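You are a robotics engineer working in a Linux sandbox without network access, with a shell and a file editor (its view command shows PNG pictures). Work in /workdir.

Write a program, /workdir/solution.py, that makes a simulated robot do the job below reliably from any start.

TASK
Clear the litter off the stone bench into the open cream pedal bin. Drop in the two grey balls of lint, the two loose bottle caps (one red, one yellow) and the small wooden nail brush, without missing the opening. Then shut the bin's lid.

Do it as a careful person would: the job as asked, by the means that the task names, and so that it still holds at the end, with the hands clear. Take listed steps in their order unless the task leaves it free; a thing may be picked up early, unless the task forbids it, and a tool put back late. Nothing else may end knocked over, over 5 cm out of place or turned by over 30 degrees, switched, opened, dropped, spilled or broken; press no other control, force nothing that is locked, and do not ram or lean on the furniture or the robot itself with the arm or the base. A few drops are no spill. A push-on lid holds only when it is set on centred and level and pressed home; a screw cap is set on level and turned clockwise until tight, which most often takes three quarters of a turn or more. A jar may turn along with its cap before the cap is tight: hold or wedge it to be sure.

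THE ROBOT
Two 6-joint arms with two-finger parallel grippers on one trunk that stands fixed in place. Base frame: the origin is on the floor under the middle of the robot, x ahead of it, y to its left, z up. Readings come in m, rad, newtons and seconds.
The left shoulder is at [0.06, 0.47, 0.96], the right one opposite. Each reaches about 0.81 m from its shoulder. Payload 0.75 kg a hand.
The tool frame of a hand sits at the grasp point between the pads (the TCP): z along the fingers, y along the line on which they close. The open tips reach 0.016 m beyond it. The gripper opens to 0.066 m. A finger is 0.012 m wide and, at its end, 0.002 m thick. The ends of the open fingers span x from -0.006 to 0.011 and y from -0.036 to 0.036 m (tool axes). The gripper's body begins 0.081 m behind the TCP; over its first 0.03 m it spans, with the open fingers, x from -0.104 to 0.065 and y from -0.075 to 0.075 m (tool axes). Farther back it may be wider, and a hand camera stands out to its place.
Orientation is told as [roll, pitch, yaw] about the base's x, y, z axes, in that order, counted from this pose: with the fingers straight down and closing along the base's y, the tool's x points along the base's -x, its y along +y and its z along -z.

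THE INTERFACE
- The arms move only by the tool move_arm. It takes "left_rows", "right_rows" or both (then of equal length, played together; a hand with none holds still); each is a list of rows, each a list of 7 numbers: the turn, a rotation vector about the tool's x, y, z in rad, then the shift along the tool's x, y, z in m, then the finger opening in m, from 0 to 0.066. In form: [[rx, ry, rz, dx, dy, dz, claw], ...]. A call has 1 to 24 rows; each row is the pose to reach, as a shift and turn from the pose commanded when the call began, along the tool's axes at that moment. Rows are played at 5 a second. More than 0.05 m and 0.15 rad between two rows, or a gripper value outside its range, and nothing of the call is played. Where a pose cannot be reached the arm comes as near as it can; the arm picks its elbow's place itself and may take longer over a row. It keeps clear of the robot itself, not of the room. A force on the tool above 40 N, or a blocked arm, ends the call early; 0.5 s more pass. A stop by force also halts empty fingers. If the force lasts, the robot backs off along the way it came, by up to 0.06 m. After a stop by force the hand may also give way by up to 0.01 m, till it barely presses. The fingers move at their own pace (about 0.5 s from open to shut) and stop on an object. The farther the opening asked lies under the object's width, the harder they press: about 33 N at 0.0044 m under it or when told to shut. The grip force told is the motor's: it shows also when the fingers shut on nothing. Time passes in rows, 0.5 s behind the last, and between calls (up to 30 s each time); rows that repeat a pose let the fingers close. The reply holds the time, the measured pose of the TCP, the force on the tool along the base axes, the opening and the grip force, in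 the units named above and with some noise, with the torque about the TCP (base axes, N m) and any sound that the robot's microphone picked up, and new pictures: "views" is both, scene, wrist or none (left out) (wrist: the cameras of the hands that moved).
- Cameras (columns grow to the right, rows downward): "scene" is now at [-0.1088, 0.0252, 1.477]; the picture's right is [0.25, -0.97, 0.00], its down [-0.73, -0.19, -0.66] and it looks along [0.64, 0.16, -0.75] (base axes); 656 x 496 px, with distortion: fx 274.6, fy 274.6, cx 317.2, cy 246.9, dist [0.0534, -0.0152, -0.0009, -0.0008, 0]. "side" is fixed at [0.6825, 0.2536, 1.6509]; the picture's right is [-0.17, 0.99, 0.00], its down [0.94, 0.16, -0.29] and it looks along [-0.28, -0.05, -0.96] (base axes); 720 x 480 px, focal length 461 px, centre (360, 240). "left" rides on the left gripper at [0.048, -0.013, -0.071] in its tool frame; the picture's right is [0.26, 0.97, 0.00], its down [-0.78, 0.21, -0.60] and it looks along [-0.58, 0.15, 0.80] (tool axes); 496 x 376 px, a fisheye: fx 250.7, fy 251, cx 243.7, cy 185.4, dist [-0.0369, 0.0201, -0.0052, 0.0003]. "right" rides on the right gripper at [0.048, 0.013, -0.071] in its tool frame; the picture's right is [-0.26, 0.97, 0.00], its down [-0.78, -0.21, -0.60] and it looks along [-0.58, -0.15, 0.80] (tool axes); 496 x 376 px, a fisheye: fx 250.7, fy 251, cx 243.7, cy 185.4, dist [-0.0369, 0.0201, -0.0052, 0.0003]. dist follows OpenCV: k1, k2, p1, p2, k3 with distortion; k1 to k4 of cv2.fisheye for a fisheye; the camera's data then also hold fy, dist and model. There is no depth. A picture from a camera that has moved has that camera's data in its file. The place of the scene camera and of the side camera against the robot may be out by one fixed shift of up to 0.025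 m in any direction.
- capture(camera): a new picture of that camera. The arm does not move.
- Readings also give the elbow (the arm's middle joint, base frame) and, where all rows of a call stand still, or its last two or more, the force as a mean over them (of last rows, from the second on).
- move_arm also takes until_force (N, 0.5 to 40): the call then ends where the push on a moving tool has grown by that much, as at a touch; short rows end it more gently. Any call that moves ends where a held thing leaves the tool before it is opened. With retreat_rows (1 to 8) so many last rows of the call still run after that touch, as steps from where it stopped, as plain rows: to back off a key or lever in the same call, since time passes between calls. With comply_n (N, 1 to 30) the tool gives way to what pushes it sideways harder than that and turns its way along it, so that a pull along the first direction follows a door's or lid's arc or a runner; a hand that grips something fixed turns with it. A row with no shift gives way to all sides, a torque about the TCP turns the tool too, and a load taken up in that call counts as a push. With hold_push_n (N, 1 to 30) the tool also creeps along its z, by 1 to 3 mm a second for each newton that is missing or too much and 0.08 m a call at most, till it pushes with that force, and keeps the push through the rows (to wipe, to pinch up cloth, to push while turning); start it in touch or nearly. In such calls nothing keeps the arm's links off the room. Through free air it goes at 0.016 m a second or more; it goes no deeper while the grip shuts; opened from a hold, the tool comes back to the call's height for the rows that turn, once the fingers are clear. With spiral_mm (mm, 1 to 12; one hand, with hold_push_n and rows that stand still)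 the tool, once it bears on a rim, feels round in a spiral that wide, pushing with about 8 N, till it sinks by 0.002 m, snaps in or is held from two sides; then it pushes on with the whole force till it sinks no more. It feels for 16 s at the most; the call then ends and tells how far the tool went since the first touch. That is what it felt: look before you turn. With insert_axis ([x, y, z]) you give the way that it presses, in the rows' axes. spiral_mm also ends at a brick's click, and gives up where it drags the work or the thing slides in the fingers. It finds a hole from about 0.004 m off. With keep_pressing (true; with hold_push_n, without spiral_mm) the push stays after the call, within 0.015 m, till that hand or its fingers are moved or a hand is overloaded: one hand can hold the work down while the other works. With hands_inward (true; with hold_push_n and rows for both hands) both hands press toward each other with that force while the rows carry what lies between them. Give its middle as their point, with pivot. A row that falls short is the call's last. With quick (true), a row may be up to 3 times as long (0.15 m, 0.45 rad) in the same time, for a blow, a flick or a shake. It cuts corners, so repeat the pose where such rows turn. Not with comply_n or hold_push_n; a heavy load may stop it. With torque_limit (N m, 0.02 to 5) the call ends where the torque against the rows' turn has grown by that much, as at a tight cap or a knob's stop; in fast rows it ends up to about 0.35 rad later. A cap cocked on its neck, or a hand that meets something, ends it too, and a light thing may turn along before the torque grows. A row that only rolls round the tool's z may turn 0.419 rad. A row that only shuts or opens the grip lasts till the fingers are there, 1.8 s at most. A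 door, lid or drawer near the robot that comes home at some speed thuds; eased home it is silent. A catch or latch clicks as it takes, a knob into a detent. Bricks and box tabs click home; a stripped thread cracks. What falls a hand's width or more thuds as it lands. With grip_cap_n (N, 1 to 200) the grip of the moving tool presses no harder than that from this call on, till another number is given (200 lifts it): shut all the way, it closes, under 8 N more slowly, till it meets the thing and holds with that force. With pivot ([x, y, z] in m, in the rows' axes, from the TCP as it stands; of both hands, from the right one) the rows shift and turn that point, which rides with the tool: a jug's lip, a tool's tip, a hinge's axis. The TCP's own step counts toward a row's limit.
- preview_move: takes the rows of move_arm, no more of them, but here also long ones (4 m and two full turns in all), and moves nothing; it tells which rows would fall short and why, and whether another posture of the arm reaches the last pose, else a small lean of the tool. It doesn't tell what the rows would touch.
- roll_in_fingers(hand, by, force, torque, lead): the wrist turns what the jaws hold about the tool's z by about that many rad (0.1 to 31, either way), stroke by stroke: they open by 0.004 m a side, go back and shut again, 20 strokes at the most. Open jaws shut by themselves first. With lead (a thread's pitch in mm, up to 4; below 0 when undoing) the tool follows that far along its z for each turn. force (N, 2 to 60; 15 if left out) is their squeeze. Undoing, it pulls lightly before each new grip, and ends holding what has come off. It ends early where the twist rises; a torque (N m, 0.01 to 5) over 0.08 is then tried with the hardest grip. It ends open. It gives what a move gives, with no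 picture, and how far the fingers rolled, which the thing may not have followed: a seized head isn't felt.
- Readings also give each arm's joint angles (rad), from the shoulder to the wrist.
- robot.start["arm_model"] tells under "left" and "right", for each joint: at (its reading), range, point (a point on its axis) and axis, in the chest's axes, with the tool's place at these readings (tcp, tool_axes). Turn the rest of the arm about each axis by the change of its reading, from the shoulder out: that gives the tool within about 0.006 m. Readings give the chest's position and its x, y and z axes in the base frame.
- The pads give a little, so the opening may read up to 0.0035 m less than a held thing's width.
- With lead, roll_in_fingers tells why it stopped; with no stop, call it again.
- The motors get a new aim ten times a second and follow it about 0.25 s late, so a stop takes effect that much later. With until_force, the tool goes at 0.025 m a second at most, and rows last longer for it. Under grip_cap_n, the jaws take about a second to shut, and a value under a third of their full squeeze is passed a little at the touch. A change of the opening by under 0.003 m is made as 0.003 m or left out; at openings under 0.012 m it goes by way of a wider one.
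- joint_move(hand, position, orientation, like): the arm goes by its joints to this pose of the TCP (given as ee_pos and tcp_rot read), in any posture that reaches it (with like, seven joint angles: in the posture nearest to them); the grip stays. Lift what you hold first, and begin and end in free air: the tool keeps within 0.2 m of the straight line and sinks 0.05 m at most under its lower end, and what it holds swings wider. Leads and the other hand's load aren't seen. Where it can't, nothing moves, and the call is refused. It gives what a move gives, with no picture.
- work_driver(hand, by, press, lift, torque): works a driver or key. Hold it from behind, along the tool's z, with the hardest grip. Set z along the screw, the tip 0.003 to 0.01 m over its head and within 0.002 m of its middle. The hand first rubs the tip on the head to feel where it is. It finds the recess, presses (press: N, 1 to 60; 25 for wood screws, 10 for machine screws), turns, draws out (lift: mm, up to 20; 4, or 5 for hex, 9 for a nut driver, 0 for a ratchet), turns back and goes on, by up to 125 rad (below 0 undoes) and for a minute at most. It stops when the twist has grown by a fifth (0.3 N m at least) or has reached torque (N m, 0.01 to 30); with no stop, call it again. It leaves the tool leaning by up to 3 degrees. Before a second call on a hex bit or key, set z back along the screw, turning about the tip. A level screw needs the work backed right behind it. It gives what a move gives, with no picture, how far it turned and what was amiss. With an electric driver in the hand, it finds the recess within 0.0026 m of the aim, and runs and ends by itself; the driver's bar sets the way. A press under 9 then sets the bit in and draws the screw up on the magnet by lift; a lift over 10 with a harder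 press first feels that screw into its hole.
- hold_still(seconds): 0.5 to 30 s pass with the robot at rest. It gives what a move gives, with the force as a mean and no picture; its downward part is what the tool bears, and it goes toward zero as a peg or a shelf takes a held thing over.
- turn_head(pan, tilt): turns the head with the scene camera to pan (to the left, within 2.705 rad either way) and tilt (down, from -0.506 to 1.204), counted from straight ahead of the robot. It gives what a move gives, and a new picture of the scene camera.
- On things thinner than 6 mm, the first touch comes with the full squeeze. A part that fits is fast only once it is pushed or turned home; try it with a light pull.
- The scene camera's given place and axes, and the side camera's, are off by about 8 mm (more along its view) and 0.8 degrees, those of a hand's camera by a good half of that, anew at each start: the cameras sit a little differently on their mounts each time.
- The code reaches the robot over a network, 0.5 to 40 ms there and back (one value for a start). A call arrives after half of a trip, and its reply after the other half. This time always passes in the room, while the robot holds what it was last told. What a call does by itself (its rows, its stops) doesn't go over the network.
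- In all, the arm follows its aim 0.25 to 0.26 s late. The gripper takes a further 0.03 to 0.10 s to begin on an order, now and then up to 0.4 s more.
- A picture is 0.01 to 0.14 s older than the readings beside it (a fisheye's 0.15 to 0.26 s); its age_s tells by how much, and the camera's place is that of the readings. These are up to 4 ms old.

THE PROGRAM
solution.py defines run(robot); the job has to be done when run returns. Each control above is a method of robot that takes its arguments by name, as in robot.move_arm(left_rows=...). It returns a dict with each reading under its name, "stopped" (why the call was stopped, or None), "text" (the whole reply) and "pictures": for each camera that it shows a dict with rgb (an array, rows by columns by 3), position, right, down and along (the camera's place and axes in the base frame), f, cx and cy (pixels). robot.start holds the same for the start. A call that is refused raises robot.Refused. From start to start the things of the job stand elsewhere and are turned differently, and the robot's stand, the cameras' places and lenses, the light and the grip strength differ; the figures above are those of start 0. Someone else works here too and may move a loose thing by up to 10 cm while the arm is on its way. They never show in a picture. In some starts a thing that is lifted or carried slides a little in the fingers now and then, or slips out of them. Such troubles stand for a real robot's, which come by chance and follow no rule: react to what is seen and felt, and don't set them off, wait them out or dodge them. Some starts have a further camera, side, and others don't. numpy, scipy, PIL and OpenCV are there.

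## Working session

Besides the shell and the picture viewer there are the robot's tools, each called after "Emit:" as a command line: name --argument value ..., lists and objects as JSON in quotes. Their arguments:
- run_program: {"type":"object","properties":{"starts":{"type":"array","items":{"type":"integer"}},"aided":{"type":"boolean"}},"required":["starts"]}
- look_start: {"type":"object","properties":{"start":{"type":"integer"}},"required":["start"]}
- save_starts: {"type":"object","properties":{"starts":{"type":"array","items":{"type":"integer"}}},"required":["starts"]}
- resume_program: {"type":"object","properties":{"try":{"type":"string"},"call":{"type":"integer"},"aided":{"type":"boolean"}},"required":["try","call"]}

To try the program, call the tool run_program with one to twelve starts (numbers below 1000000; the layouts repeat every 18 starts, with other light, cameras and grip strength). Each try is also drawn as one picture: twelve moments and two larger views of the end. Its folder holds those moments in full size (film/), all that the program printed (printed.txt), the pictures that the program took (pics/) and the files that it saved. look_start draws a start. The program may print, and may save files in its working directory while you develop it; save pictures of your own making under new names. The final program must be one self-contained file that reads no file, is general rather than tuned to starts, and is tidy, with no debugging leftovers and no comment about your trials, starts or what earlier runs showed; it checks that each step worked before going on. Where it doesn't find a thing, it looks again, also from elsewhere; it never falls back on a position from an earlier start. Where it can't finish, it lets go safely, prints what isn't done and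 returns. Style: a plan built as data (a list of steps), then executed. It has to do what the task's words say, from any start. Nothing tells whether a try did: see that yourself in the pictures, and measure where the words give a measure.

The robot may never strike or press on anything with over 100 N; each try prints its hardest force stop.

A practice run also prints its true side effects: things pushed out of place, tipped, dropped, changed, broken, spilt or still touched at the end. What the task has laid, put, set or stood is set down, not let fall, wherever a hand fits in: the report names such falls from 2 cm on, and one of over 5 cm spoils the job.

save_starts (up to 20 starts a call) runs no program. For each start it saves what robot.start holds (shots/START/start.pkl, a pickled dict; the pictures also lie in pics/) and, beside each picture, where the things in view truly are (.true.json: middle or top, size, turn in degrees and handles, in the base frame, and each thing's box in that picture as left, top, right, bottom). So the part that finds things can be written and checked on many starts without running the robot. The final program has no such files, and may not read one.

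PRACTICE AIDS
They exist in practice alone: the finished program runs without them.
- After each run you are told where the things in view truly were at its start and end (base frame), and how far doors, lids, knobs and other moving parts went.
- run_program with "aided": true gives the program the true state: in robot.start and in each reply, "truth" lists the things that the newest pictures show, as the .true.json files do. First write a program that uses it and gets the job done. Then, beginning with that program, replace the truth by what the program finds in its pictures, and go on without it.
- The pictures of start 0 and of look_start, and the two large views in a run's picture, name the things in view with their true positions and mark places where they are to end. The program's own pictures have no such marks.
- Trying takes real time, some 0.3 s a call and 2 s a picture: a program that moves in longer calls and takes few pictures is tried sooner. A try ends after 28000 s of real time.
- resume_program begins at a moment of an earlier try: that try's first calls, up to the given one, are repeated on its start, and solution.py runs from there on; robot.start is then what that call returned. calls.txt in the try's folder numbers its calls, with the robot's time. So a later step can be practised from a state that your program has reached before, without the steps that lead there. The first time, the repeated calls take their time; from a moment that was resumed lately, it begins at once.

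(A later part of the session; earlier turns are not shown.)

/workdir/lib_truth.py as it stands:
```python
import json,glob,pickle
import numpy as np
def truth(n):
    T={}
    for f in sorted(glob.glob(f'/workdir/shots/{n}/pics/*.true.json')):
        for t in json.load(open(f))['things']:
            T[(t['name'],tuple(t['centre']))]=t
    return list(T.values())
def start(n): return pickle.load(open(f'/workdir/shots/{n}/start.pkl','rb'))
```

```bash
cd /workdir && wc -l dev/*.py && sed -n 1,330p dev/sol.py
```

```text
   43 dev/base.py
   11 dev/data.py
   31 dev/offline.py
   35 dev/replay.py
   25 dev/show.py
 1000 dev/sol.py
   12 dev/t1.py
   10 dev/t10.py
    9 dev/t11.py
    3 dev/t12.py
   24 dev/t13.py
   18 dev/t14.py
   27 dev/t15.py
   16 dev/t2.py
   26 dev/t3.py
   17 dev/t4.py
   40 dev/t5.py
   24 dev/t6.py
    8 dev/t7.py
   16 dev/t8.py
   33 dev/t9.py
   40 dev/tail.py
   57 dev/v1.py
   45 dev/v2.py
   52 dev/v3.py
 1622 total
"""Clear the litter off the stone bench into the pedal bin, then shut the bin's lid.

The left hand does the work and finds everything with its own camera. The camera's
mount is measured against the fingertips; the bench's level and the hand's true lean
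are measured from the way the stone's grain shifts between pictures.
Lengths are in m and angles in rad, in the base frame unless said otherwise.
"""
from collections import namedtuple

import cv2
import numpy as np
from scipy import ndimage, optimize
from scipy.spatial.transform import Rotation

# ---------------------------------------------------------------------- the job

# length, width: the usual footprint; layer: the heights between which the colour shows;
# squeeze: the grip force in N; held: the least opening that tells of a thing in the fingers.
Kind = namedtuple("Kind", "name colour length width layer squeeze held")
LINT = Kind("ball of lint", "grey", 0.034, 0.028, (0.008, 0.011), 12, 0.0012)
RED_CAP = Kind("red cap", "red", 0.036, 0.036, (0.0, 0.028), 25, 0.015)
YELLOW_CAP = Kind("yellow cap", "yellow", 0.050, 0.050, (0.0, 0.036), 25, 0.015)
BRUSH = Kind("nail brush", "wood", 0.095, 0.036, (0.016, 0.032), 30, 0.012)
KINDS = (LINT, RED_CAP, YELLOW_CAP, BRUSH)

PLAN = [
    ("park_right_hand",),
    ("survey_bench",),
    ("locate_bin",),
    ("throw_away", LINT),
    ("throw_away", LINT),
    ("throw_away", RED_CAP),
    ("throw_away", YELLOW_CAP),
    ("throw_away", BRUSH),
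    ("check_bench",),
    ("shut_lid",),
    ("withdraw",),
]

# -------------------------------------------------------------------- the robot

UP = np.array([0.0, 0.0, 1.0])
FINGERS_DOWN = np.diag([-1.0, 1.0, -1.0])
OPEN = 0.066
TIP_CORNERS = np.array([[0.006, -0.033, 0.016], [0.006, 0.033, 0.016]])  # tool frame
PARKING = np.array([0.30, -0.35, 1.05])
# Search patterns over the left arm's reach: TCP place and yaw.
LOOKOUTS = [((0.36, 0.42, 1.06), 0.0), ((0.43, 0.49, 1.05), 0.0), ((0.51, 0.43, 1.03), 0.0),
            ((0.53, 0.56, 1.03), 0.0)]
SPARE_LOOKOUTS = [((0.40, 0.60, 1.06), 0.5), ((0.38, 0.70, 1.06), 0.0), ((0.60, 0.48, 1.02), 0.0),
                  ((0.36, 0.32, 1.06), 0.0)]
BIN_LOOKOUTS = [((0.38, 0.25, 1.03), 0.0), ((0.48, 0.20, 1.03), 0.0), ((0.34, 0.08, 1.03), 0.0)]
STANDOFFS = (0.12, 0.08, 0.045)  # the stops on the way down to a grasp
CARRY_HEIGHT = 0.09              # of the TCP over the bench
RELEASE_HEIGHT = 0.09            # of the TCP over the bin's rim
BIN_RADIUS = 0.113               # the opening's usual size; the true one is measured
BIN_WALL = 0.012


class Trouble(Exception):
    """A step cannot be finished."""


# --------------------------------------------------------------------- geometry

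def turn(vector):
    return Rotation.from_rotvec(vector).as_matrix()


def unit(v):
    return v / np.linalg.norm(v, axis=-1, keepdims=True)


def heading(angle):
    return np.array([np.cos(angle), np.sin(angle), 0.0])


def at_height(place, z):
    return np.array([place[0], place[1], z])


def apart(a, b):
    """The level distance between two places."""
    return float(np.hypot(a[0] - b[0], a[1] - b[1]))


def half_turn_near(angle, near):
    """The angle, give or take half turns, that lies nearest to another."""
    return near + (angle - near + np.pi / 2) % np.pi - np.pi / 2


def tool_axes(roll, pitch, yaw):
    return Rotation.from_euler("xyz", [roll, pitch, yaw]).as_matrix() @ FINGERS_DOWN


def tip_depth(axes, opening):
    """How far the lowest corner of the fingertips lies below the TCP."""
    return -0.016 * axes[2, 2] + 0.006 * abs(axes[2, 0]) + (opening / 2 + 0.002) * abs(axes[2, 1])


def grid(centre, half, z, cell=0.001):
    """A square of points on a level plane; columns run along x and rows along y."""
    steps = np.arange(-round(half / cell), round(half / cell) + 1) * cell
    x, y = np.meshgrid(centre[0] + steps, centre[1] + steps)
    return np.dstack([x, y, np.full_like(x, z)])


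def cut_level(axes, place, bearings, z):
    """Where a camera's lines of sight meet the plane at height z, as x and y."""
    rays = bearings @ axes.T
    return place[:2] + rays[:, :2] * ((z - place[2]) / np.minimum(rays[:, 2], -1e-3))[:, None]


# --------------------------------------------------------------------- pictures

def disc(radius):
    return cv2.getStructuringElement(cv2.MORPH_ELLIPSE, (2 * radius + 1, 2 * radius + 1))


def grow(mask, radius):
    return cv2.dilate(mask.astype(np.uint8), disc(radius)) > 0


def shrink(mask, radius):
    return cv2.erode(mask.astype(np.uint8), disc(radius), borderValue=0) > 0


def despeckle(mask, radius):
    return grow(shrink(mask, radius), radius)


def largest(mask):
    count, labels, stats, _ = cv2.connectedComponentsWithStats(mask.astype(np.uint8), connectivity=4)
    return labels == 1 + np.argmax(stats[1:, 4]) if count > 1 else np.zeros(mask.shape, bool)


def outlines(mask):
    found = cv2.findContours(mask.astype(np.uint8), cv2.RETR_EXTERNAL, cv2.CHAIN_APPROX_NONE)[0]
    return [outline[:, 0] for outline in found]


def log_colour(rgb):
    """Per pixel: warmth (red over blue), greenness and lightness, as logarithms."""
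    r, g, b = np.moveaxis(np.log(cv2.GaussianBlur(rgb.astype(np.float32), (0, 0), 1.3) + 8), -1, 0)
    return np.dstack([r - b, g - (r + b) / 2, (r + g + b) / 3])


class View:
    """A picture from the hand's fisheye, whose pose can be corrected about the TCP."""

    def __init__(self, picture, tcp, tool):
        self.rgb = np.asarray(picture["rgb"])
        self.colour = log_colour(self.rgb)
        self.lens = np.array([[picture["f"], 0, picture["cx"]],
                              [0, picture["fy"], picture["cy"]], [0, 0, 1]], float)
        self.dist = np.asarray(picture["dist"], float)
        given = np.column_stack([picture["right"], picture["down"], picture["along"]])
        self.read_axes = Rotation.from_matrix(given).as_matrix()
        self.lever = np.asarray(picture["position"], float) - tcp
        self.tcp, self.tool = tcp, tool
        self.clear = self.stone = None
        self.correct(np.zeros(3), np.zeros(3))

    def posed(self, twist, shift):
        rotation = turn(twist)
        return rotation @ self.read_axes, self.tcp + shift + rotation @ self.lever

    def correct(self, twist, shift):
        self.twist, self.shift = twist, shift
        self.axes, self.place = self.posed(twist, shift)

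    def pixels(self, points):
        x, y, z = np.moveaxis((points - self.place) @ self.axes, -1, 0)
        radius = np.maximum(np.hypot(x, y), 1e-9)
        angle = np.minimum(np.arctan2(radius, z), 1.5)
        scale = angle * np.polyval([*self.dist[::-1], 1.0], angle ** 2) / radius
        return np.stack([x * scale, y * scale], -1) * np.diag(self.lens)[:2] + self.lens[:2, 2]

    def tool_pixels(self, points):
        """The pixels of points given in the tool frame."""
        return self.pixels(self.tcp + self.shift + points @ (turn(self.twist) @ self.tool).T)

    def bearings(self, pixels):
        pixels = np.asarray(pixels, float).reshape(-1, 1, 2)
        xy = cv2.fisheye.undistortPoints(pixels, self.lens, self.dist)[:, 0]
        return unit(np.column_stack([xy, np.ones(len(xy))]))

    def on_level(self, pixels, z):
        return cut_level(self.axes, self.place, self.bearings(pixels), z)

    def sample(self, image, points):
        """An image of this view, read off at a grid of points in the room."""
        uv = self.pixels(points).astype(np.float32)
        return cv2.remap(image.astype(np.float32), uv[..., 0], uv[..., 1], cv2.INTER_LINEAR)

    def steep(self, points, slant):
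        """Which points lie no farther off than so many times the camera's height over them."""
        offset = points - self.place
        return np.linalg.norm(offset, axis=-1) < -slant * offset[..., 2]

    def dark(self):
        return self.colour[..., 2] < -0.8

    def glaring(self):
        return grow(cv2.blur(self.rgb[..., 0], (3, 3)) > 248, 1)


# ----------------------------------------------- the camera against the fingers

def sharp_corner(mask, outward, zoom):
    """The corner of a shape that points outward, from the two edges that meet in it."""
    outline = max(outlines(mask), key=len).astype(float)
    apex = np.argmax(outline @ outward)
    normals, offsets = [], []
    for way in (1, -1):
        edge = outline[(apex + way * np.arange(3 * zoom, 13 * zoom)) % len(outline)]
        normals.append(np.linalg.svd(edge - edge.mean(0))[2][1])
        offsets.append(normals[-1] @ edge.mean(0))
    crossing = np.linalg.lstsq(np.array(normals), offsets, rcond=None)[0]
    return crossing if np.linalg.norm(crossing - outline[apex]) < 4 * zoom else outline[apex]


def measure_mount(views):
    """The camera's offset from its given place (tool frame) and the pixels that the open
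    fingers leave clear, or None. The fingers are what stays dark in all the views."""
    view, zoom = views[-1], 4
    lightest = np.max([v.rgb.max(2) for v in views], 0).astype(np.float32)
    tips, levels = [], []
    for expected, outward in zip(view.tool_pixels(TIP_CORNERS), ([1, -0.6], [-0.4, -1])):
        u, v = np.round(expected).astype(int) - 55
        patch = cv2.resize(lightest[v:v + 120, u:u + 110], None, fx=zoom, fy=zoom,
                           interpolation=cv2.INTER_CUBIC)
        patch = cv2.GaussianBlur(patch, (0, 0), 2)
        levels.append(np.percentile(patch, [3, 60]).mean())
        finger = largest(patch < levels[-1])
        tips.append((sharp_corner(finger, outward, zoom) + 0.5) / zoom - 0.5 + (u, v))
    rays = view.bearings(tips) @ view.read_axes.T @ view.tool
    ranges = np.linalg.lstsq(np.column_stack([-rays[0], rays[1]]),
                             TIP_CORNERS[1] - TIP_CORNERS[0], rcond=None)[0]
    places = TIP_CORNERS - rays * ranges[:, None]
    offset = places.mean(0) - view.lever @ view.tool
    if np.linalg.norm(places[0] - places[1]) > 0.003 or np.linalg.norm(offset) > 0.035:
        return None
    window = largest(despeckle(lightest > 0.9 * np.mean(levels), 2))
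    return offset, shrink(ndimage.binary_fill_holes(window), 3)


# -------------------------------------------------------------------- the bench

def stone_colour(views, clear):
    """The commonest colour around the gaudy things, which lie on the bench, or None."""
    samples = []
    for view in views:
        gaudy = despeckle(clear & (view.colour[..., 0] > 0.55) & (view.colour[..., 2] > 4.2), 3)
        samples.append(view.colour[clear & grow(gaudy, 26) & ~grow(gaudy, 8)])
    samples = np.concatenate(samples)
    if len(samples) < 1500:
        return None
    counts, warmth, green = np.histogram2d(samples[:, 0], samples[:, 1], 60, ((-0.6, 0.6), (-0.15, 0.15)))
    i, j = np.unravel_index(np.argmax(ndimage.gaussian_filter(counts, 1.5)), counts.shape)
    near = (abs(samples[:, 0] - warmth[i:i + 2].mean()) < 0.06) & (abs(samples[:, 1] - green[j:j + 2].mean()) < 0.02)
    return np.median(samples[near], 0) if near.any() else None


def stone_mask(view):
    warmth, green, lightness = np.moveaxis(view.colour, -1, 0)
    alike = view.clear & (abs(warmth) < 0.15) & (abs(green) < 0.022) & (lightness > -0.6)
    return shrink(grow(largest(despeckle(alike, 3)), 2), 2)


def grain(view, points):
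    """The stone's fine pattern on a level grid, and where it is to be had."""
    valid = (view.sample(shrink(view.stone, 3), points) > 0.99) & view.steep(points, 2.2)
    weight = valid.astype(np.float32)
    grey = view.sample(np.log(view.rgb.mean(2) + 8), points) * weight

    def smooth(sigma):
        return cv2.GaussianBlur(grey, (0, 0), sigma) / np.maximum(cv2.GaussianBlur(weight, (0, 0), sigma), 1e-3)

    return (smooth(1) - smooth(5)) * weight, valid


def match_grain(first, second, z, search):
    """Lines of sight of two views to the same spots of the stone, sought within search mm."""
    points = grid((first.place + second.place) / 2 + 0.08 * first.axes[:, 2], 0.18, z)
    (a, a_valid), (b, b_valid) = grain(first, points), grain(second, points)
    half, wide = 16, 16 + search
    usable = cv2.blur((a_valid & b_valid).astype(np.float32), (2 * half + 1, 2 * half + 1)) > 0.85

    def peak(s):
        return (s[0] - s[2]) / (2 * (s[0] - 2 * s[1] + s[2]) - 1e-9)

    here, there = [], []
    for i in range(wide, len(a) - wide, 14):
        for j in range(wide, len(a) - wide, 14):
            if not usable[i, j]:
                continue
            score = cv2.matchTemplate(b[i - wide:i + wide + 1, j - wide:j + wide + 1],
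                                      a[i - half:i + half + 1, j - half:j + half + 1], cv2.TM_CCOEFF_NORMED)
            _, best, _, (u, v) = cv2.minMaxLoc(score)
            if best > 0.5 and 0 < min(u, v) and max(u, v) < 2 * search:
                shift = np.array([u - search + peak(score[v, u - 1:u + 2]),
                                  v - search + peak(score[v - 1:v + 2, u]), 0.0])
                here.append(points[i, j])
                there.append(points[i, j] + shift / 1000)
    if len(here) < 10:
        return None
    here, there = np.array(here), np.array(there)
    agree = cv2.estimateAffine2D(np.float32(here[:, :2] * 1000), np.float32(there[:, :2] * 1000),
                                 ransacReprojThreshold=2.5)[1].ravel() > 0
    if agree.sum() < 10:
        return None
    return unit((here[agree] - first.place) @ first.axes), unit((there[agree] - second.place) @ second.axes)


def fit_level(views, z, twist, doubt, search):
    """Fit the bench's height and the views' true poses to the grain. The height z and the
    hand's twist are expected within doubt (m, rad). Gives the height, or None."""
    pairs = [(i, j, match_grain(views[i], views[j], z, search))
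             for j in range(len(views)) for i in range(max(0, j - 2), j)]
    pairs = [pair for pair in pairs if pair[2] is not None]
    if not pairs:
        return None

    def misfit(x):
        own = x[4:].reshape(-1, 6)
        poses = [view.posed(x[1:4] + o[:3], o[3:]) for view, o in zip(views, own)]
        gaps = np.concatenate([cut_level(*poses[i], a, x[0]) - cut_level(*poses[j], b, x[0])
                               for i, j, (a, b) in pairs]).ravel() / 0.0006
        return np.concatenate([[(x[0] - z) / doubt[0]], (x[1:4] - twist) / doubt[1],
```

```bash
cd /workdir && sed -n 330,700p dev/sol.py
```

```text
        return np.concatenate([[(x[0] - z) / doubt[0]], (x[1:4] - twist) / doubt[1],
                               own[:, :3].ravel() / 0.008, own[:, 3:].ravel() / 0.0012,
                               np.sign(gaps) * np.sqrt(2 * np.log1p(gaps ** 2 / 2))])

    start = np.concatenate([[z], twist, np.zeros(6 * len(views))])
    x = optimize.least_squares(misfit, start, x_scale=0.003, max_nfev=30).x
    for view, own in zip(views, x[4:].reshape(-1, 6)):
        view.correct(x[1:4] + own[:3], own[3:])
    return x[0]


# ------------------------------------------------------------------- the litter

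# whole: nothing of its outline was hidden.
Spot = namedtuple("Spot", "kind place yaw length width whole")


def colour_masks(view):
    warmth, green, lightness = np.moveaxis(view.colour, -1, 0)
    glaring = view.glaring()
    warm = view.clear & (warmth > np.where(glaring, 0.17, 0.27)) & (lightness > -1.1)
    # An overexposed spot has lost its hue, and takes that of the patch it belongs to.
    patches = ndimage.label(warm)[0]
    weight = np.where(glaring, 0.002, 1.0) * warm
    greens, warmths = (np.bincount(patches.ravel(), (weight * part).ravel()) for part in (green, warmth))
    hue = np.where(glaring, (greens / (warmths + 1e-9))[patches], green / np.maximum(warmth, 0.1))
    masks = {"red": warm & (hue < -0.25) & (warmth > 0.45),
             "yellow": warm & (hue > 0.27) & (warmth > 0.35),
             "wood": warm & (hue > -0.12) & (hue < 0.27),
             "grey": view.clear & (green < -0.038) & (warmth < 0.08) & (lightness > -0.9) & ~grow(warm, 3)}
    return {name: despeckle(mask, 2) for name, mask in masks.items()}


def stone_around(view, outline, others):
    """The share of stone in a ring around an outline, and how much of that ring is seen."""
    shape = cv2.fillPoly(np.zeros(view.stone.shape, np.uint8), [outline], 1)
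    gap = 3 + len(outline) // 50
    ring = grow(shape, gap + 4) & ~grow(shape, gap)
    seen = ring & view.clear & ~others
    return view.stone[seen].sum() / max(seen.sum(), 1), seen.sum() / ring.sum()


def fit_footprint(view, z, kind, outline, hidden):
    """Fit an upright prism with rounded corners to the parts of an outline that are seen."""
    flat = view.on_level(outline, z)
    angles = np.linspace(0, 2 * np.pi, 36, endpoint=False)
    ways = np.column_stack([np.cos(angles), np.sin(angles)])
    extent = flat @ ways.T
    seen = ~hidden[extent.argmax(0)]
    nadir, height = view.place[:2], view.place[2] - z
    scales = [height / (height - level) for level in kind.layer]

    def misfit(x):
        length, width, corner = x[3], x[4], x[5] * min(x[3], x[4]) / 2
        shape = ((length / 2 - corner) * abs(np.cos(angles - x[2]))
                 + (width / 2 - corner) * abs(np.sin(angles - x[2])) + corner)
        model = ways @ nadir + np.max([s * (ways @ (x[:2] - nadir) + shape) for s in scales], 0)
        return np.concatenate([(model - extent.max(0))[seen] / 0.001,
                               [(length - kind.length) / 0.006, (width - kind.width) / 0.006, (x[5] - 0.8) / 0.3]])

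    middle = nadir + ((flat.min(0) + flat.max(0)) / 2 - nadir) / np.mean(scales)
    axis = np.linalg.svd(flat - flat.mean(0), full_matrices=False)[2][0]
    start = [*middle, np.arctan2(axis[1], axis[0]), kind.length, kind.width, 0.8]
    x = optimize.least_squares(misfit, start, x_scale=[0.002, 0.002, 0.1, 0.002, 0.002, 0.2], max_nfev=40).x
    yaw, length, width = (x[2], x[3], x[4]) if x[3] >= x[4] else (x[2] + np.pi / 2, x[4], x[3])
    return Spot(kind, at_height(x, z), yaw, length, width, not hidden.any()), seen.mean()


def find_litter(view, z):
    """All the litter that a view shows on the bench at height z."""
    rim = ~shrink(view.clear, 3)
    masks = colour_masks(view)
    spots = []
    for kind in KINDS:
        others = grow(np.any([masks[other.colour] for other in KINDS if other not in (kind, LINT)], 0), 3)
        for outline in outlines(masks[kind.colour]):
            middle = at_height(view.on_level(outline.mean(0), z)[0], z)
            if not 24 < len(outline) < 900 or not view.steep(middle, 2.6):
                continue
            stone, ring_seen = stone_around(view, outline, others)
            if stone < (0.7 if kind is LINT else 0.35) or ring_seen < 0.4:
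                continue
            spot, edge_seen = fit_footprint(view, z, kind, outline, rim[outline[:, 1], outline[:, 0]])
            if 0.6 < spot.length / kind.length < 1.5 and 0.55 < spot.width / kind.width < 1.5 and edge_seen > 0.5:
                spots.append(spot._replace(whole=spot.whole and ring_seen > 0.7))
    return spots


def free_yaw(target, others, near):
    """The yaw, near a given one, at which the fingers pass the other things by most."""
    yaws = near + np.radians(np.arange(-90, 91, 10))
    if target.kind is not LINT and target.length > 1.25 * target.width:
        return half_turn_near(target.yaw, near)

    def merit(yaw):
        fingers = target.place + np.outer([-0.056, -0.035, 0.035, 0.056], heading(yaw + np.pi / 2))
        gaps = [0.03]
        for other in others:
            spine = other.place + np.outer(np.linspace(-0.5, 0.5, 5) * (other.length - other.width), heading(other.yaw))
            gaps.append(np.linalg.norm(fingers[:, None] - spine, axis=2).min() - other.width / 2)
        return min(gaps) - 0.008 * abs(yaw - near)

    return max(yaws, key=merit)


# ---------------------------------------------------------------------- the bin

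def find_opening(view, z, radii):
    """The centre and radius of a dark round opening, as if it lay at height z, or None."""
    dark = despeckle(view.dark() & view.clear, 1)
    edges = [outline for outline in outlines(dark) if len(outline) > 100]
    if not edges:
        return None
    edge = np.concatenate(edges)
    edge = edge[shrink(view.clear, 3)[edge[:, 1], edge[:, 0]]][::2]
    if len(edge) < 40:
        return None
    flat = view.on_level(edge, z)
    slack = 0.008 * (view.place[2] - z)
    random = np.random.default_rng(0)

    def circle(points):
        x = np.linalg.lstsq(np.column_stack([2 * points, np.ones(len(points))]), (points ** 2).sum(1), rcond=None)[0]
        return x[:2], np.sqrt(max(x[2] + x[:2] @ x[:2], 0.0))

    def support(centre, radius):
        on_it = abs(np.linalg.norm(flat - centre, axis=1) - radius) < slack
        offsets = flat[on_it] - centre
        return on_it, len(np.unique(np.floor(np.arctan2(offsets[:, 1], offsets[:, 0]) / np.radians(6)))) / 60

    best, best_share = None, 0.4
    for first in random.integers(len(flat), size=500):
        centre, radius = circle(flat[(first + np.array([0, *random.integers(8, 150, 2)])) % len(flat)])
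        if not radii[0] < radius < radii[1]:
            continue
        on_it, share = support(centre, radius)
        if share > 0.25:
            centre, radius = circle(flat[on_it])
            share = support(centre, radius)[1]
        centre = at_height(centre, z)
        if share > best_share and radii[0] < radius < radii[1] and covered_share(view, dark, centre, radius) > 0.55:
            best, best_share = (centre, radius), share
    return best


def covered_share(view, mask, centre, radius):
    """How much of a level disc, as far as it is seen, a mask covers."""
    points = grid(centre, radius, centre[2], radius / 15)
    inside = (np.linalg.norm(points - centre, axis=-1) < 0.9 * radius) & (view.sample(view.clear, points) > 0.5)
    return view.sample(mask, points)[inside].mean() if inside.sum() > 60 else np.nan


class Bin(namedtuple("Bin", "centre radius hinge_way lid_angle")):
    """The opening's middle and radius, the way from there to the hinge, the lid's angle."""

    @property
    def lid_radius(self):
        return self.radius + BIN_WALL

    def on_lid(self, angle, along, across=0.0):
        """The point so far from the hinge, and so far along it, of the lid at that angle."""
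        back = heading(self.hinge_way)
        return (self.centre + self.lid_radius * back + np.multiply.outer(across, np.cross(UP, back))
                + np.multiply.outer(along, np.sin(angle) * UP - np.cos(angle) * back))


def lid_match(views, bin_):
    """How well a cream disc shows in the views where that bin's lid would be."""
    steps = np.linspace(-1.3, 1.3, 40)
    a, b = np.meshgrid(steps, steps)
    spread = np.hypot(a, b)
    points = bin_.on_lid(bin_.lid_angle, (1 + a) * bin_.lid_radius, b * bin_.lid_radius)
    total = 0.0
    for view in views:
        warmth, green, lightness = np.moveaxis(view.colour, -1, 0)
        cream = (warmth > 0.06) & (green > -0.025) & (green < 0.1) & (lightness > -0.7)
        cream = view.sample(cream | view.glaring(), points)
        clear = view.sample(view.clear, points) > 0.5
        facing = abs(unit(view.place - points[20, 20]) @ unit(np.cross(points[0, 1] - points[0, 0], points[1, 0] - points[0, 0])))
        total += facing * ((2 * cream - 1) * clear)[spread < 1].mean()
    return total / len(views)


def find_lid(views, centre, radius):
    """The bin with its lid where the views show it standing open, or None."""
    def best(ways, angles):
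        bins = [Bin(centre, radius, way, angle) for way in ways for angle in angles]
        return max(bins, key=lambda bin_: lid_match(views, bin_))

    rough = best(np.radians(np.arange(0, 360, 15)), np.radians([95]))
    fine = best(rough.hinge_way + np.radians(np.arange(-12, 13, 3)), np.radians(np.arange(82, 111, 4)))
    return fine if lid_match(views, fine) > 0.05 else None


# ---------------------------------------------------------------------- the arms

class Arm:
    """Moves one hand to poses in the base frame, correcting by its readings."""

    def __init__(self, robot, side):
        self.robot, self.side = robot, side
        self.reply = robot.start
        self.opening = OPEN
        model = robot.start["arm_model"][side]
        shoulder, elbow, wrist = (np.array(model["point"][k]) for k in (1, 3, 5))
        self.shoulder = shoulder + robot.start["chest position"]
        self.stretch = np.linalg.norm(elbow - shoulder) + np.linalg.norm(wrist - elbow)
        self.hand_length = np.linalg.norm(model["tcp"] - wrist)

    @property
    def place(self):
        return np.array(self.reply[self.side + "_ee_pos"])

    @property
    def axes(self):
        return tool_axes(*self.reply[self.side + "_tcp_rot"])

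    @property
    def width(self):
        return self.reply[self.side + "_width"]

    def bearing(self, place):
        return np.arctan2(place[1] - self.shoulder[1], place[0] - self.shoulder[0])

    def upright(self, place, yaw, standoff=0.0, spare=0.03, level_jaws=1.0):
        """Tool axes at this yaw that lean no more than it takes to reach the place, and
        the standoff behind it, with some stretch to spare. None if there are none."""
        leans = np.radians(np.arange(-60, 61, 2))
        roll, pitch = (a.ravel() for a in np.meshgrid(leans, leans))
        axes = Rotation.from_euler("xyz", np.column_stack([roll, pitch, np.full_like(roll, yaw)])).as_matrix() @ FINGERS_DOWN
        needed = np.max([np.linalg.norm(place - (self.hand_length + back) * axes[:, :, 2] - self.shoulder, axis=1)
                         for back in (0.0, standoff)], 0)
        cost = np.where(needed < self.stretch - spare, (level_jaws * roll) ** 2 + pitch ** 2, np.inf)
        return axes[np.argmin(cost)] if np.isfinite(cost.min()) else None

    def play(self, rows, **options):
        self.reply = self.robot.move_arm(**{self.side + "_rows": rows}, **options)
        return not self.reply["stopped"]

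    def step(self, place, axes, pace=0.035, **options):
        """One straight move by what is left to the pose; False if it was stopped."""
        shift = self.axes.T @ (place - self.place)
        twist = Rotation.from_matrix(self.axes.T @ axes).as_rotvec()
        count = int(max(np.linalg.norm(shift) / pace, np.linalg.norm(twist) / 0.12)) + 1
        rows = [[*(twist * k / count).tolist(), *(shift * k / count).tolist(), self.opening]
                for k in range(1, min(count, 24) + 1)]
        return self.play(rows, **options)

    def go(self, place, axes, within=0.012, pace=0.035):
        """Move until the pose is reached that closely; False if a move was stopped."""
        for _ in range(4):
            if not self.step(place, axes, pace):
                return False
            askew = Rotation.from_matrix(self.axes.T @ axes).magnitude()
            if np.linalg.norm(place - self.place) < within and askew < 0.02 + 2 * within:
                break
        return True

    def settle(self):
        """Let the arm come to rest, so that a picture agrees with the readings."""
        self.reply = self.robot.hold_still(seconds=0.7)

    def lower(self, place, axes):
        """Go gently down to a pose, or until something is in the way."""
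        # Near full stretch the joints' friction alone can pass for a light touch.
        for force in (12, 20, 28):
            self.step(place, axes, 0.008, until_force=force)
            if self.place[2] < place[2] + 0.004:
                break

    def grip(self, opening, **options):
        self.opening = opening
        self.play([[0, 0, 0, 0, 0, 0, opening]] * 3, **options)


# --------------------------------------------------------------------- the steps

class Job:
    def __init__(self, robot):
        self.robot = robot
        self.arm, self.right = Arm(robot, "left"), Arm(robot, "right")
        self.mount = self.clear = self.stone = None
        self.twist = np.zeros(3)   # the hand's true turn from its reading
        self.bench_z = None
        self.brink = None          # the last place over the bench on the way to the bin
        self.pick = None           # the pose in which the held thing was taken
        self.spots = []            # the litter as last seen
        self.bin = None
        self.views = []            # the survey's pictures
        self.missing = []          # litter that is not known to be in the bin

    # ---- moving and looking

    def travel(self, place, axes, within=0.012, arm=None):
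        """A move of an empty hand through free air."""
        arm = arm or self.arm
        if axes is None:
            raise Trouble("a place is out of reach")
        if not (arm.go(place, axes, within) or arm.go(place, axes, within, pace=0.015)):
            raise Trouble(f"the arm was stopped: {arm.reply['stopped']}")

    def rise(self):
        """Draw the hand up until it is over the bench and all that lies on it."""
        if self.bench_z is not None and self.arm.place[2] < self.bench_z + CARRY_HEIGHT:
            back = 0.03 * self.arm.axes[:, 2]
            self.travel(at_height(self.arm.place - back, self.bench_z + CARRY_HEIGHT + 0.02), self.arm.axes, 0.03)

    def hover(self, place, yaw):
        place = np.array(place)
        self.rise()
        self.travel(place, self.arm.upright(place, yaw), 0.02)

    def snapshot(self):
        self.arm.settle()
        picture = self.robot.capture(camera="left")["pictures"]["left"]
        return View(picture, self.arm.place, self.arm.axes)

    def adopt(self, view):
        """Give a view all that is known about the camera."""
        view.lever = view.lever + view.tool @ self.mount
        view.correct(self.twist, np.zeros(3))
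        view.colour = view.colour - self.stone.astype(np.float32)
        view.clear = self.clear
        view.stone = stone_mask(view)
        return view

    def look(self):
        return self.adopt(self.snapshot())

    def note_litter(self, view, z):
        """Bring the list of litter up to date with a view; gives what the view shows."""
        shown = [spot for spot in find_litter(view, z)
                 if np.linalg.norm(spot.place - self.arm.shoulder) < self.arm.stretch + self.arm.hand_length]
        plain = shrink(view.clear, 25)

        def same(a, b):
            return a.kind is b.kind and apart(a.place, b.place) < 0.03

        def outdated(old):
            in_sight = view.steep(old.place, 2.2) and view.sample(plain, old.place[None, None])[0, 0] > 0.5
            return in_sight or any(same(old, new) and (new.whole or not old.whole) for new in shown)

        kept = [old for old in self.spots if not outdated(old)]
        self.spots = kept + [new for new in shown if not any(same(new, old) for old in kept)]
        return shown

    def search(self, kind):
        """A spot of that kind: a known one, else one found by looking around; or None."""
        for lookout in [None] + LOOKOUTS + SPARE_LOOKOUTS:
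            if lookout:
                self.hover(*lookout)
                self.note_litter(self.look(), self.bench_z)
            spots = [spot for spot in self.spots if spot.kind is kind and spot.whole]
            if spots:
                return min(spots, key=lambda spot: apart(spot.place, self.bin.centre))
        return None

    # ---- getting ready

    def park_right_hand(self):
        self.travel(at_height(self.right.place, PARKING[2] - 0.05), self.right.axes, 0.05, self.right)
        self.travel(PARKING, FINGERS_DOWN, 0.04, self.right)

    def survey_bench(self):
        raw = [self.snapshot()]
        for count, lookout in enumerate(LOOKOUTS + SPARE_LOOKOUTS, 1):
            self.hover(*lookout)
            raw.append(self.snapshot())
            mount = measure_mount(raw) if count >= len(LOOKOUTS) else None
            self.stone = stone_colour(raw, mount[1]) if mount else None
            if self.stone is not None:
```

```bash
cd /workdir && sed -n 700,1000p dev/sol.py; cat dev/tail.py; cat dev/replay.py; cat dev/data.py; cat dev/t14.py
```

```text
            if self.stone is not None:
                break
        else:
            raise Trouble("the bench or the fingertips cannot be made out")
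        self.mount, self.clear = mount
        self.views = [self.adopt(view) for view in raw]
        views = self.views[1:]
        for guess in min(view.tcp[2] for view in views) - np.array([0.18, 0.24, 0.12, 0.30]):
            z = fit_level(views, guess, self.twist, (0.05, 0.08), 22)
            z = z and fit_level(views, z, self.twist, (0.05, 0.08), 6)
            if z:
                break
        else:
            raise Trouble("the bench's height cannot be measured")
        self.bench_z = z
        self.twist = np.median([view.twist for view in views], 0)
        self.views[0].correct(self.twist, np.zeros(3))
        for view in views:
            self.note_litter(view, z)
        print(f"bench at height {z:.3f} with: " + ", ".join(spot.kind.name for spot in self.spots))

    def look_into_bin(self, centre, height):
        """Look down on the bin with the TCP at that height; the opening shows above the fingertips."""
        place = at_height(centre + np.array([-0.01, 0.02, 0.0]), height)
        self.travel(place, tool_axes(0.0, 0.15, 0.0), 0.02)
        return self.look()

    def sight_bin(self):
        """The rough middle of the bin's opening, judged by its usual size."""
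        z = self.bench_z - 0.3
        for source in self.views + BIN_LOOKOUTS:
            if not isinstance(source, View):
                self.hover(*source)
                source = self.look()
            opening = find_opening(source, z, (0.07, 0.17))
            if opening:
                yield source.place + (opening[0] - source.place) * BIN_RADIUS / opening[1]

    def locate_bin(self):
        for rough in self.sight_bin():
            if self.arm.upright(rough + RELEASE_HEIGHT * UP, 0.0) is None:
                continue
            views = [self.look_into_bin(rough, self.bench_z + height) for height in (0.19, 0.05)]
            openings = [find_opening(view, rough[2], (0.08, 0.15)) for view in views]
            if not all(openings):
                continue
            # The opening's apparent size from two heights gives its true size and height.
            high, low = (radius / (view.place[2] - rough[2]) for view, (_, radius) in zip(views, openings))
            radius = (views[0].place[2] - views[1].place[2]) * high * low / (low - high)
            centre = views[1].place + (openings[1][0] - views[1].place) * radius / openings[1][1]
            if 0.7 < radius / BIN_RADIUS < 1.4:
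                self.bin = find_lid(self.views + views, centre, radius)
            if self.bin:
                print(f"bin's rim at {centre.round(3)}, radius {radius:.3f}, hinge towards "
                      f"{np.degrees(self.bin.hinge_way):.0f} degrees, lid at {np.degrees(self.bin.lid_angle):.0f}")
                litter = [spot.place for spot in self.spots if spot.whole] or [self.arm.place]
                self.brink = min(litter, key=lambda place: apart(place, centre))
                return
        raise Trouble("the open bin was not found")

    # ---- one piece of litter

    def grasp_pose(self, spot, yaw):
        """The true pose for taking a spot, with the fingertips just over the bench."""
        axes = self.arm.upright(spot.place + 0.022 * UP, yaw, STANDOFFS[0], 0.016, level_jaws=2.5)
        if axes is None:
            raise Trouble(f"the {spot.kind.name} is out of reach")
        middle = spot.place + np.mean(spot.kind.layer) * UP
        z = spot.place[2] + tip_depth(axes, OPEN) + (0.0025 if spot.kind is LINT else 0.005)
        # The thing's middle lies on the tool's axis, between the pads.
        return middle + axes[:, 2] * (z - middle[2]) / axes[2, 2], axes

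    def as_read(self, view, place, axes):
        """The readings at which the hand will truly have that pose."""
        return place - view.shift, turn(view.twist).T @ axes

    def close_in(self, spot):
        """Come down on a spot in stages, looking at each. Gives the last view, the spot as
        it shows there and the yaw for it, or None if the thing is no longer to be seen."""
        views, stage, yaw = [], 0, None
        for _ in range(14):
            others = [other for other in self.spots if apart(other.place, spot.place) > 0.02]
            if yaw is None:
                yaw = free_yaw(spot, others, self.arm.bearing(spot.place))
            elif spot.kind is BRUSH:
                yaw = half_turn_near(spot.yaw, yaw)
            place, axes = self.grasp_pose(spot, yaw)
            place = place - STANDOFFS[stage] * axes[:, 2]
            if views:
                place, axes = self.as_read(views[-1], place, axes)
            else:
                axes = turn(self.twist).T @ axes
                self.rise()
                self.travel(place + 0.015 * UP - 0.01 * axes[:, 2], axes, 0.03)
            self.travel(place, axes, 0.005)
            views = views[-2:] + [self.look()]
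            z = fit_level(views, self.bench_z, self.twist, (0.002, 0.02), 10) or self.bench_z
            shown = [new for new in self.note_litter(views[-1], z) if new.kind is spot.kind]
            new = min(shown, key=lambda s: apart(s.place, spot.place), default=None)
            moved = apart(new.place, spot.place) if new else np.inf
            if stage == 0 and (new is None or moved < 0.015 and not new.whole):
                self.spots = others
                return None
            turned = new and spot.kind is BRUSH and abs(half_turn_near(new.yaw, yaw) - yaw) > 0.15
            spot = new or spot
            if moved > (0.03, 0.015, 0.015)[stage]:
                views, stage, yaw = [], 0, None
            elif stage < len(STANDOFFS) - 1:
                stage += 1
            elif moved < 0.005 and not turned:
                return views[-1], spot, yaw
            else:
                stage -= 1
        return None

    def holding(self, kind):
        return self.arm.width > kind.held

    def between_fingers(self, view, mask):
        """The share of the space between the fingertips that a mask covers."""
        x, y = np.meshgrid(np.linspace(-0.004, 0.008, 7), np.linspace(-0.02, 0.02, 21))
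        u, v = np.round(view.tool_pixels(np.column_stack([x.ravel(), y.ravel(), np.full(x.size, 0.006)]))).astype(int).T
        return mask[v, u].mean()

    def pick_up(self, spot):
        """Take a spot in the fingers and lift it; False leaves the hand open and empty."""
        kind, arm = spot.kind, self.arm
        sight = self.close_in(spot)
        if sight is None:
            return False
        view, spot, yaw = sight
        place, axes = self.as_read(view, *self.grasp_pose(spot, yaw))
        arm.lower(place, axes)
        view = self.look()
        print(f"{kind.name} at {spot.place.round(3)}, reached within {((arm.place - place) * 1000).round(1)} mm")
        if arm.place[2] > place[2] + 0.012 or self.between_fingers(view, colour_masks(view)[kind.colour]) < 0.1:
            print(f"the {kind.name} is not between the fingers")
            return False
        # With leaning jaws the lower fingertip rises as they close; the hand follows it down.
        sink = tip_depth(axes, OPEN) - tip_depth(axes, min(spot.width + 0.008, OPEN))
        if sink > 0.002:
            arm.opening = spot.width + 0.008
            arm.step(arm.place - sink * UP, axes, sink / 3)
        self.pick = arm.place, axes
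        arm.grip(0.0, grip_cap_n=kind.squeeze)
        if self.holding(kind):
            self.spots = [other for other in self.spots if apart(other.place, spot.place) > 0.02]
            self.carry(kind, at_height(arm.place - 0.02 * axes[:, 2], self.bench_z + CARRY_HEIGHT + 0.01), axes, 0.025)
        if not self.holding(kind):
            print(f"the {kind.name} is not in the fingers")
            arm.grip(OPEN)
            return False
        return True

    def carry(self, kind, place, axes, within, pace=0.025):
        """Move a held thing; False if it has left the fingers."""
        for _ in range(3):
            arrived = self.arm.go(place, axes, within, pace)
            if not arrived:
                self.arm.grip(0.0)
            if not self.holding(kind):
                return False
            if arrived:
                return True
        raise Trouble(f"the arm was stopped while it carried the {kind.name}")

    def opening_below(self, kind):
        """Whether the bin's opening shows, past the fingers and what they hold, where it was."""
        view = self.look()
        (u0, v0), (u1, v1) = view.tool_pixels(TIP_CORNERS)
        v, u = np.indices(view.clear.shape)
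        beyond_tips = v < v0 + (u - u0) * (v1 - v0) / (u1 - u0) - 5
        view.clear = view.clear & beyond_tips & ~grow(colour_masks(view)[kind.colour], 8)
        print("DBG dark", covered_share(view, view.dark(), self.bin.centre, self.bin.radius))
        return not covered_share(view, view.dark(), self.bin.centre, self.bin.radius) < 0.55

    def put_back(self):
        """Set the held thing down where it was taken."""
        place, axes = self.pick
        self.rise()
        self.travel(at_height(place, self.bench_z + CARRY_HEIGHT), axes)
        self.arm.lower(place, axes)
        self.arm.grip(OPEN)
        self.rise()

    def drop_in_bin(self, kind):
        """Carry the held thing over the opening and let it go; False if it is not in the bin."""
        arm, height = self.arm, self.bench_z + CARRY_HEIGHT
        # The jaws point at the lid, so that the hand's long side passes along it.
        axes = tool_axes(0.0, 0.0, half_turn_near(self.bin.hinge_way + np.pi / 2, 0.0))
        aim = self.bin.centre - 0.01 * heading(self.bin.hinge_way)
        held = self.carry(kind, at_height(self.brink, height), axes, 0.04)
        for place in (at_height(aim, height), aim + RELEASE_HEIGHT * UP):
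            held = held and self.carry(kind, place, axes, 0.025, pace=0.045)
            if held and not self.opening_below(kind):
                print("the bin is not where it was")
                self.put_back()
                self.views = []
                self.locate_bin()
                return False
        over_opening = apart(arm.place, self.bin.centre) < 0.6 * self.bin.radius
        if not held:
            print(f"the {kind.name} slipped out at {arm.place.round(3)}")
        arm.grip(OPEN)
        for _ in range(3 if held else 0):
            view = self.look()
            if self.between_fingers(view, colour_masks(view)[kind.colour]) < 0.15:
                break
            arm.grip(0.02)
            arm.grip(OPEN)
        self.rise()
        return over_opening

    def throw_away(self, kind):
        for _ in range(7):
            spot = self.search(kind)
            if spot is None:
                break
            if self.pick_up(spot) and self.drop_in_bin(kind):
                print(f"the {kind.name} is in the bin")
                return
        self.missing.append(kind)

    def check_bench(self):
        """Look the bench over once more and throw away what is still there."""
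        self.spots = []
        for lookout in LOOKOUTS:
            self.hover(*lookout)
            self.note_litter(self.look(), self.bench_z)
        for kind in [spot.kind for spot in self.spots if spot.whole]:
            if kind in self.missing:
                self.missing.remove(kind)
            self.throw_away(kind)

    # ---- the lid

    def push_lid(self, along, last):
        """Reach behind the lid, so many radii from its hinge, and push it to that angle."""
        bin_ = self.bin
        arc = [bin_.on_lid(angle, along * bin_.lid_radius)
               for angle in np.linspace(max(bin_.lid_angle, np.pi / 2) + 0.5, last, 8)]
        above = at_height(arc[0], bin_.centre[2] + 2 * bin_.lid_radius + 0.1)
        arm = min(self.arm, self.right, key=lambda hand: apart(hand.shoulder, above))
        yaw = half_turn_near(bin_.hinge_way + np.pi / 2, 0.0)
        arc = [place for place in arc if arm.upright(place, yaw) is not None]
        if len(arc) < 4:
            raise Trouble("the lid is out of reach")
        axes = arm.upright(max(arc, key=lambda place: np.linalg.norm(place - arm.shoulder)), yaw)
        self.withdraw()
        arm.grip(0.0, grip_cap_n=10)
        for place in (above, arc[0]):
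            self.travel(place, axes, 0.02, arm)
        for place in arc[1:]:
            if not arm.step(place, axes, 0.012):
                break
        self.travel(at_height(arm.place, above[2]), axes, 0.05, arm)
        arm.grip(OPEN)
        self.park_right_hand()

    def shut_lid(self):
        """Tip the lid over so that it falls shut, and see that it covers the opening."""
        for along, last in ((1.45, 0.9), (1.2, 0.65), (1.45, 0.4)):
            self.push_lid(along, last)
            view = self.look_into_bin(self.bin.centre, self.bench_z + 0.1)
            if covered_share(view, view.colour[..., 2] > -0.45, self.bin.centre, self.bin.radius) > 0.93:
                print("the lid is shut")
                return
        raise Trouble("the lid does not shut")

    def withdraw(self):
        self.hover(*LOOKOUTS[0])

    def let_go(self):
        """After trouble: set down what the hand still holds, and draw back."""
        if self.pick and self.arm.opening < OPEN and self.holding(LINT):
            self.put_back()
        self.arm.grip(OPEN)
        self.rise()
        self.park_right_hand()


def describe(step):
    return " ".join([step[0].replace("_", " ")] + [f"the {kind.name}" for kind in step[1:]])


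def run(robot):
    job = Job(robot)
    undone = []
    for number, step in enumerate(PLAN):
        try:
            getattr(job, step[0])(*step[1:])
        except (Trouble, robot.Refused) as trouble:
            print(f"cannot {describe(step)}: {trouble}")
            undone = [describe(later) for later in PLAN[number:]]
            try:
                job.let_go()
            except (Trouble, robot.Refused) as more:
                print(f"cannot draw back: {more}")
            break
    undone = [describe(("throw_away", kind)) for kind in job.missing] + undone
    print("not done: " + "; ".join(undone) if undone else "all done")


_run = run


class _Spy:
    def __init__(self, robot):
        self._robot, self.start, self.Refused = robot, robot.start, robot.Refused
        self.f = open("log.txt", "w")

    def __getattr__(self, name):
        def call(**kw):
            r = getattr(self._robot, name)(**kw)
            if name == "capture":
                line = "   capture"
            else:
                s = "right" if "right_rows" in kw else "left"
                rows = kw.get(s + "_rows")
                extra = {k: v for k, v in kw.items() if not k.endswith("rows")}
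                move = "" if not rows else f"n={len(rows)} d={(np.array(rows[-1][3:6]) * 1000).round().tolist()} c={rows[-1][6]:.3f}"
                line = (f"{r['clock']:.1f} {name[:4]} {s[0]} {move} {extra} p={r[s + '_ee_pos']} rot={r[s + '_tcp_rot']} F={r[s + '_contact_force']} "
                        f"w={r[s + '_width']} g={r[s + '_finger_force']} stop={r['stopped']}")
                sound = [x for x in r["text"].splitlines() if "heard" in x.lower() or "slid" in x.lower()]
                line += " " + " ".join(sound)
            self.f.write(line + "\n")
            self.f.flush()
            return r
        return call


def run(robot):
    import builtins
    spy = _Spy(robot)

    def both(*a):
        builtins.print(*a)
        spy.f.write("## " + " ".join(map(str, a)) + "\n")
        spy.f.flush()
    globals()["print"] = both
    _run(spy)
import sys,json,glob,os; sys.path.insert(0,'/workdir'); sys.path.insert(0,'/workdir/dev')
from sol import *
from PIL import Image
from montage import montage
import lib_truth
np.set_printoptions(suppress=True,linewidth=180,precision=4)
def nominal():
    As=[];ls=[]
    for s in range(20):
        st=lib_truth.start(s); p=st['pictures']['left']
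        T=tool_axes(*st['left_tcp_rot']); A=np.column_stack([p['right'],p['down'],p['along']])
        As.append(T.T@A); ls.append(T.T@(np.array(p['position'])-st['left_ee_pos']))
    return Rotation.from_matrix(np.array(As)).mean().as_matrix(),np.mean(ls,0)
A0,L0=nominal()
def view_of(f):
    p=json.load(open(f.replace('.png','.json'))); p['rgb']=np.array(Image.open(f).convert('RGB'))
    A=Rotation.from_matrix(np.column_stack([p['right'],p['down'],p['along']])).as_matrix()
    T=A@A0.T
    v=View(p,np.array(p['position'])-T@L0,T); v.name=os.path.basename(f)[:3]
    return v
def files(run): return sorted(glob.glob(f'/workdir/runs/{run}*/pics/*_left.png'))[1:]
def setup(run,n=5):
    class Rb: start=lib_truth.start(0)
    job=Job(Rb); F=files(run)
    raw=[view_of(f) for f in F[:n]]
    job.mount,job.clear=measure_mount(raw); job.stone=stone_colour(raw,job.clear)
    return job,[job.adopt(v) for v in raw],F
def overlay(v):
    m=colour_masks(v); im=v.rgb.copy()
    for k,c in (('red',(255,0,0)),('yellow',(255,255,0)),('wood',(255,128,0)),('grey',(0,0,255))):
        cs=cv2.findContours(m[k].astype(np.uint8),cv2.RETR_LIST,cv2.CHAIN_APPROX_NONE)[0]
        cv2.drawContours(im,cs,-1,c,1)
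    cs=cv2.findContours(v.stone.astype(np.uint8),cv2.RETR_EXTERNAL,cv2.CHAIN_APPROX_NONE)[0]
    cv2.drawContours(im,cs,-1,(0,255,0),1)
    return im
from replay import *
import re,pickle
def runs(pats):
    out=[]
    for p in pats: out+=sorted(os.path.basename(d) for d in glob.glob(f'/workdir/runs/{p}*'))
    return out
def prepared(run):
    job,vs,F=setup(run+'/../'+run if False else run)
    z=fit_level(vs[1:],0.85,np.zeros(3),(0.05,0.08),22); z=fit_level(vs[1:],z,np.zeros(3),(0.05,0.08),6)
    job.twist=np.median([v.twist for v in vs[1:]],0); job.bench_z=z
    return job,vs,F
from replay import *
run=sys.argv[1]
job,vs,F=setup(run)
print(job.mount,job.stone)
z=fit_level(vs[1:],0.85,np.zeros(3),(0.05,0.08),22); z=fit_level(vs[1:],z,np.zeros(3),(0.05,0.08),6)
print(z); job.twist=np.median([v.twist for v in vs[1:]],0)
for v in vs[1:]: print('    ',v.name,np.degrees(v.twist).round(1),(v.shift*1000).round(1),[(s.kind.colour,s.place[:2].round(3).tolist(),round(s.length*1000),round(s.width*1000),bool(s.whole)) for s in find_litter(v,z)])
ims=[overlay(v) for v in vs[1:]]
for f in F[5:]:
    v=job.adopt(view_of(f))
    if v.tcp[1]<0.3 or v.tcp[2]<0.89: continue
    bad=[s for s in find_litter(v,z) if s.kind is LINT and s.whole and min(apart(s.place,t) for t in [(.448,.421),(.53,.417),(.398,.371),(.48,.367)])>0.025]
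    if bad:
        print(v.name,v.tcp.round(2),[(s.place[:2].round(3).tolist(),round(s.length*1000),round(s.width*1000)) for s in bad])
        im=overlay(v)
        for s in bad: cv2.circle(im,tuple(int(x) for x in v.pixels(s.place)),25,(255,0,255),2)
        ims.append(im)
montage(ims[:12],'o.png',4,0.95)
```

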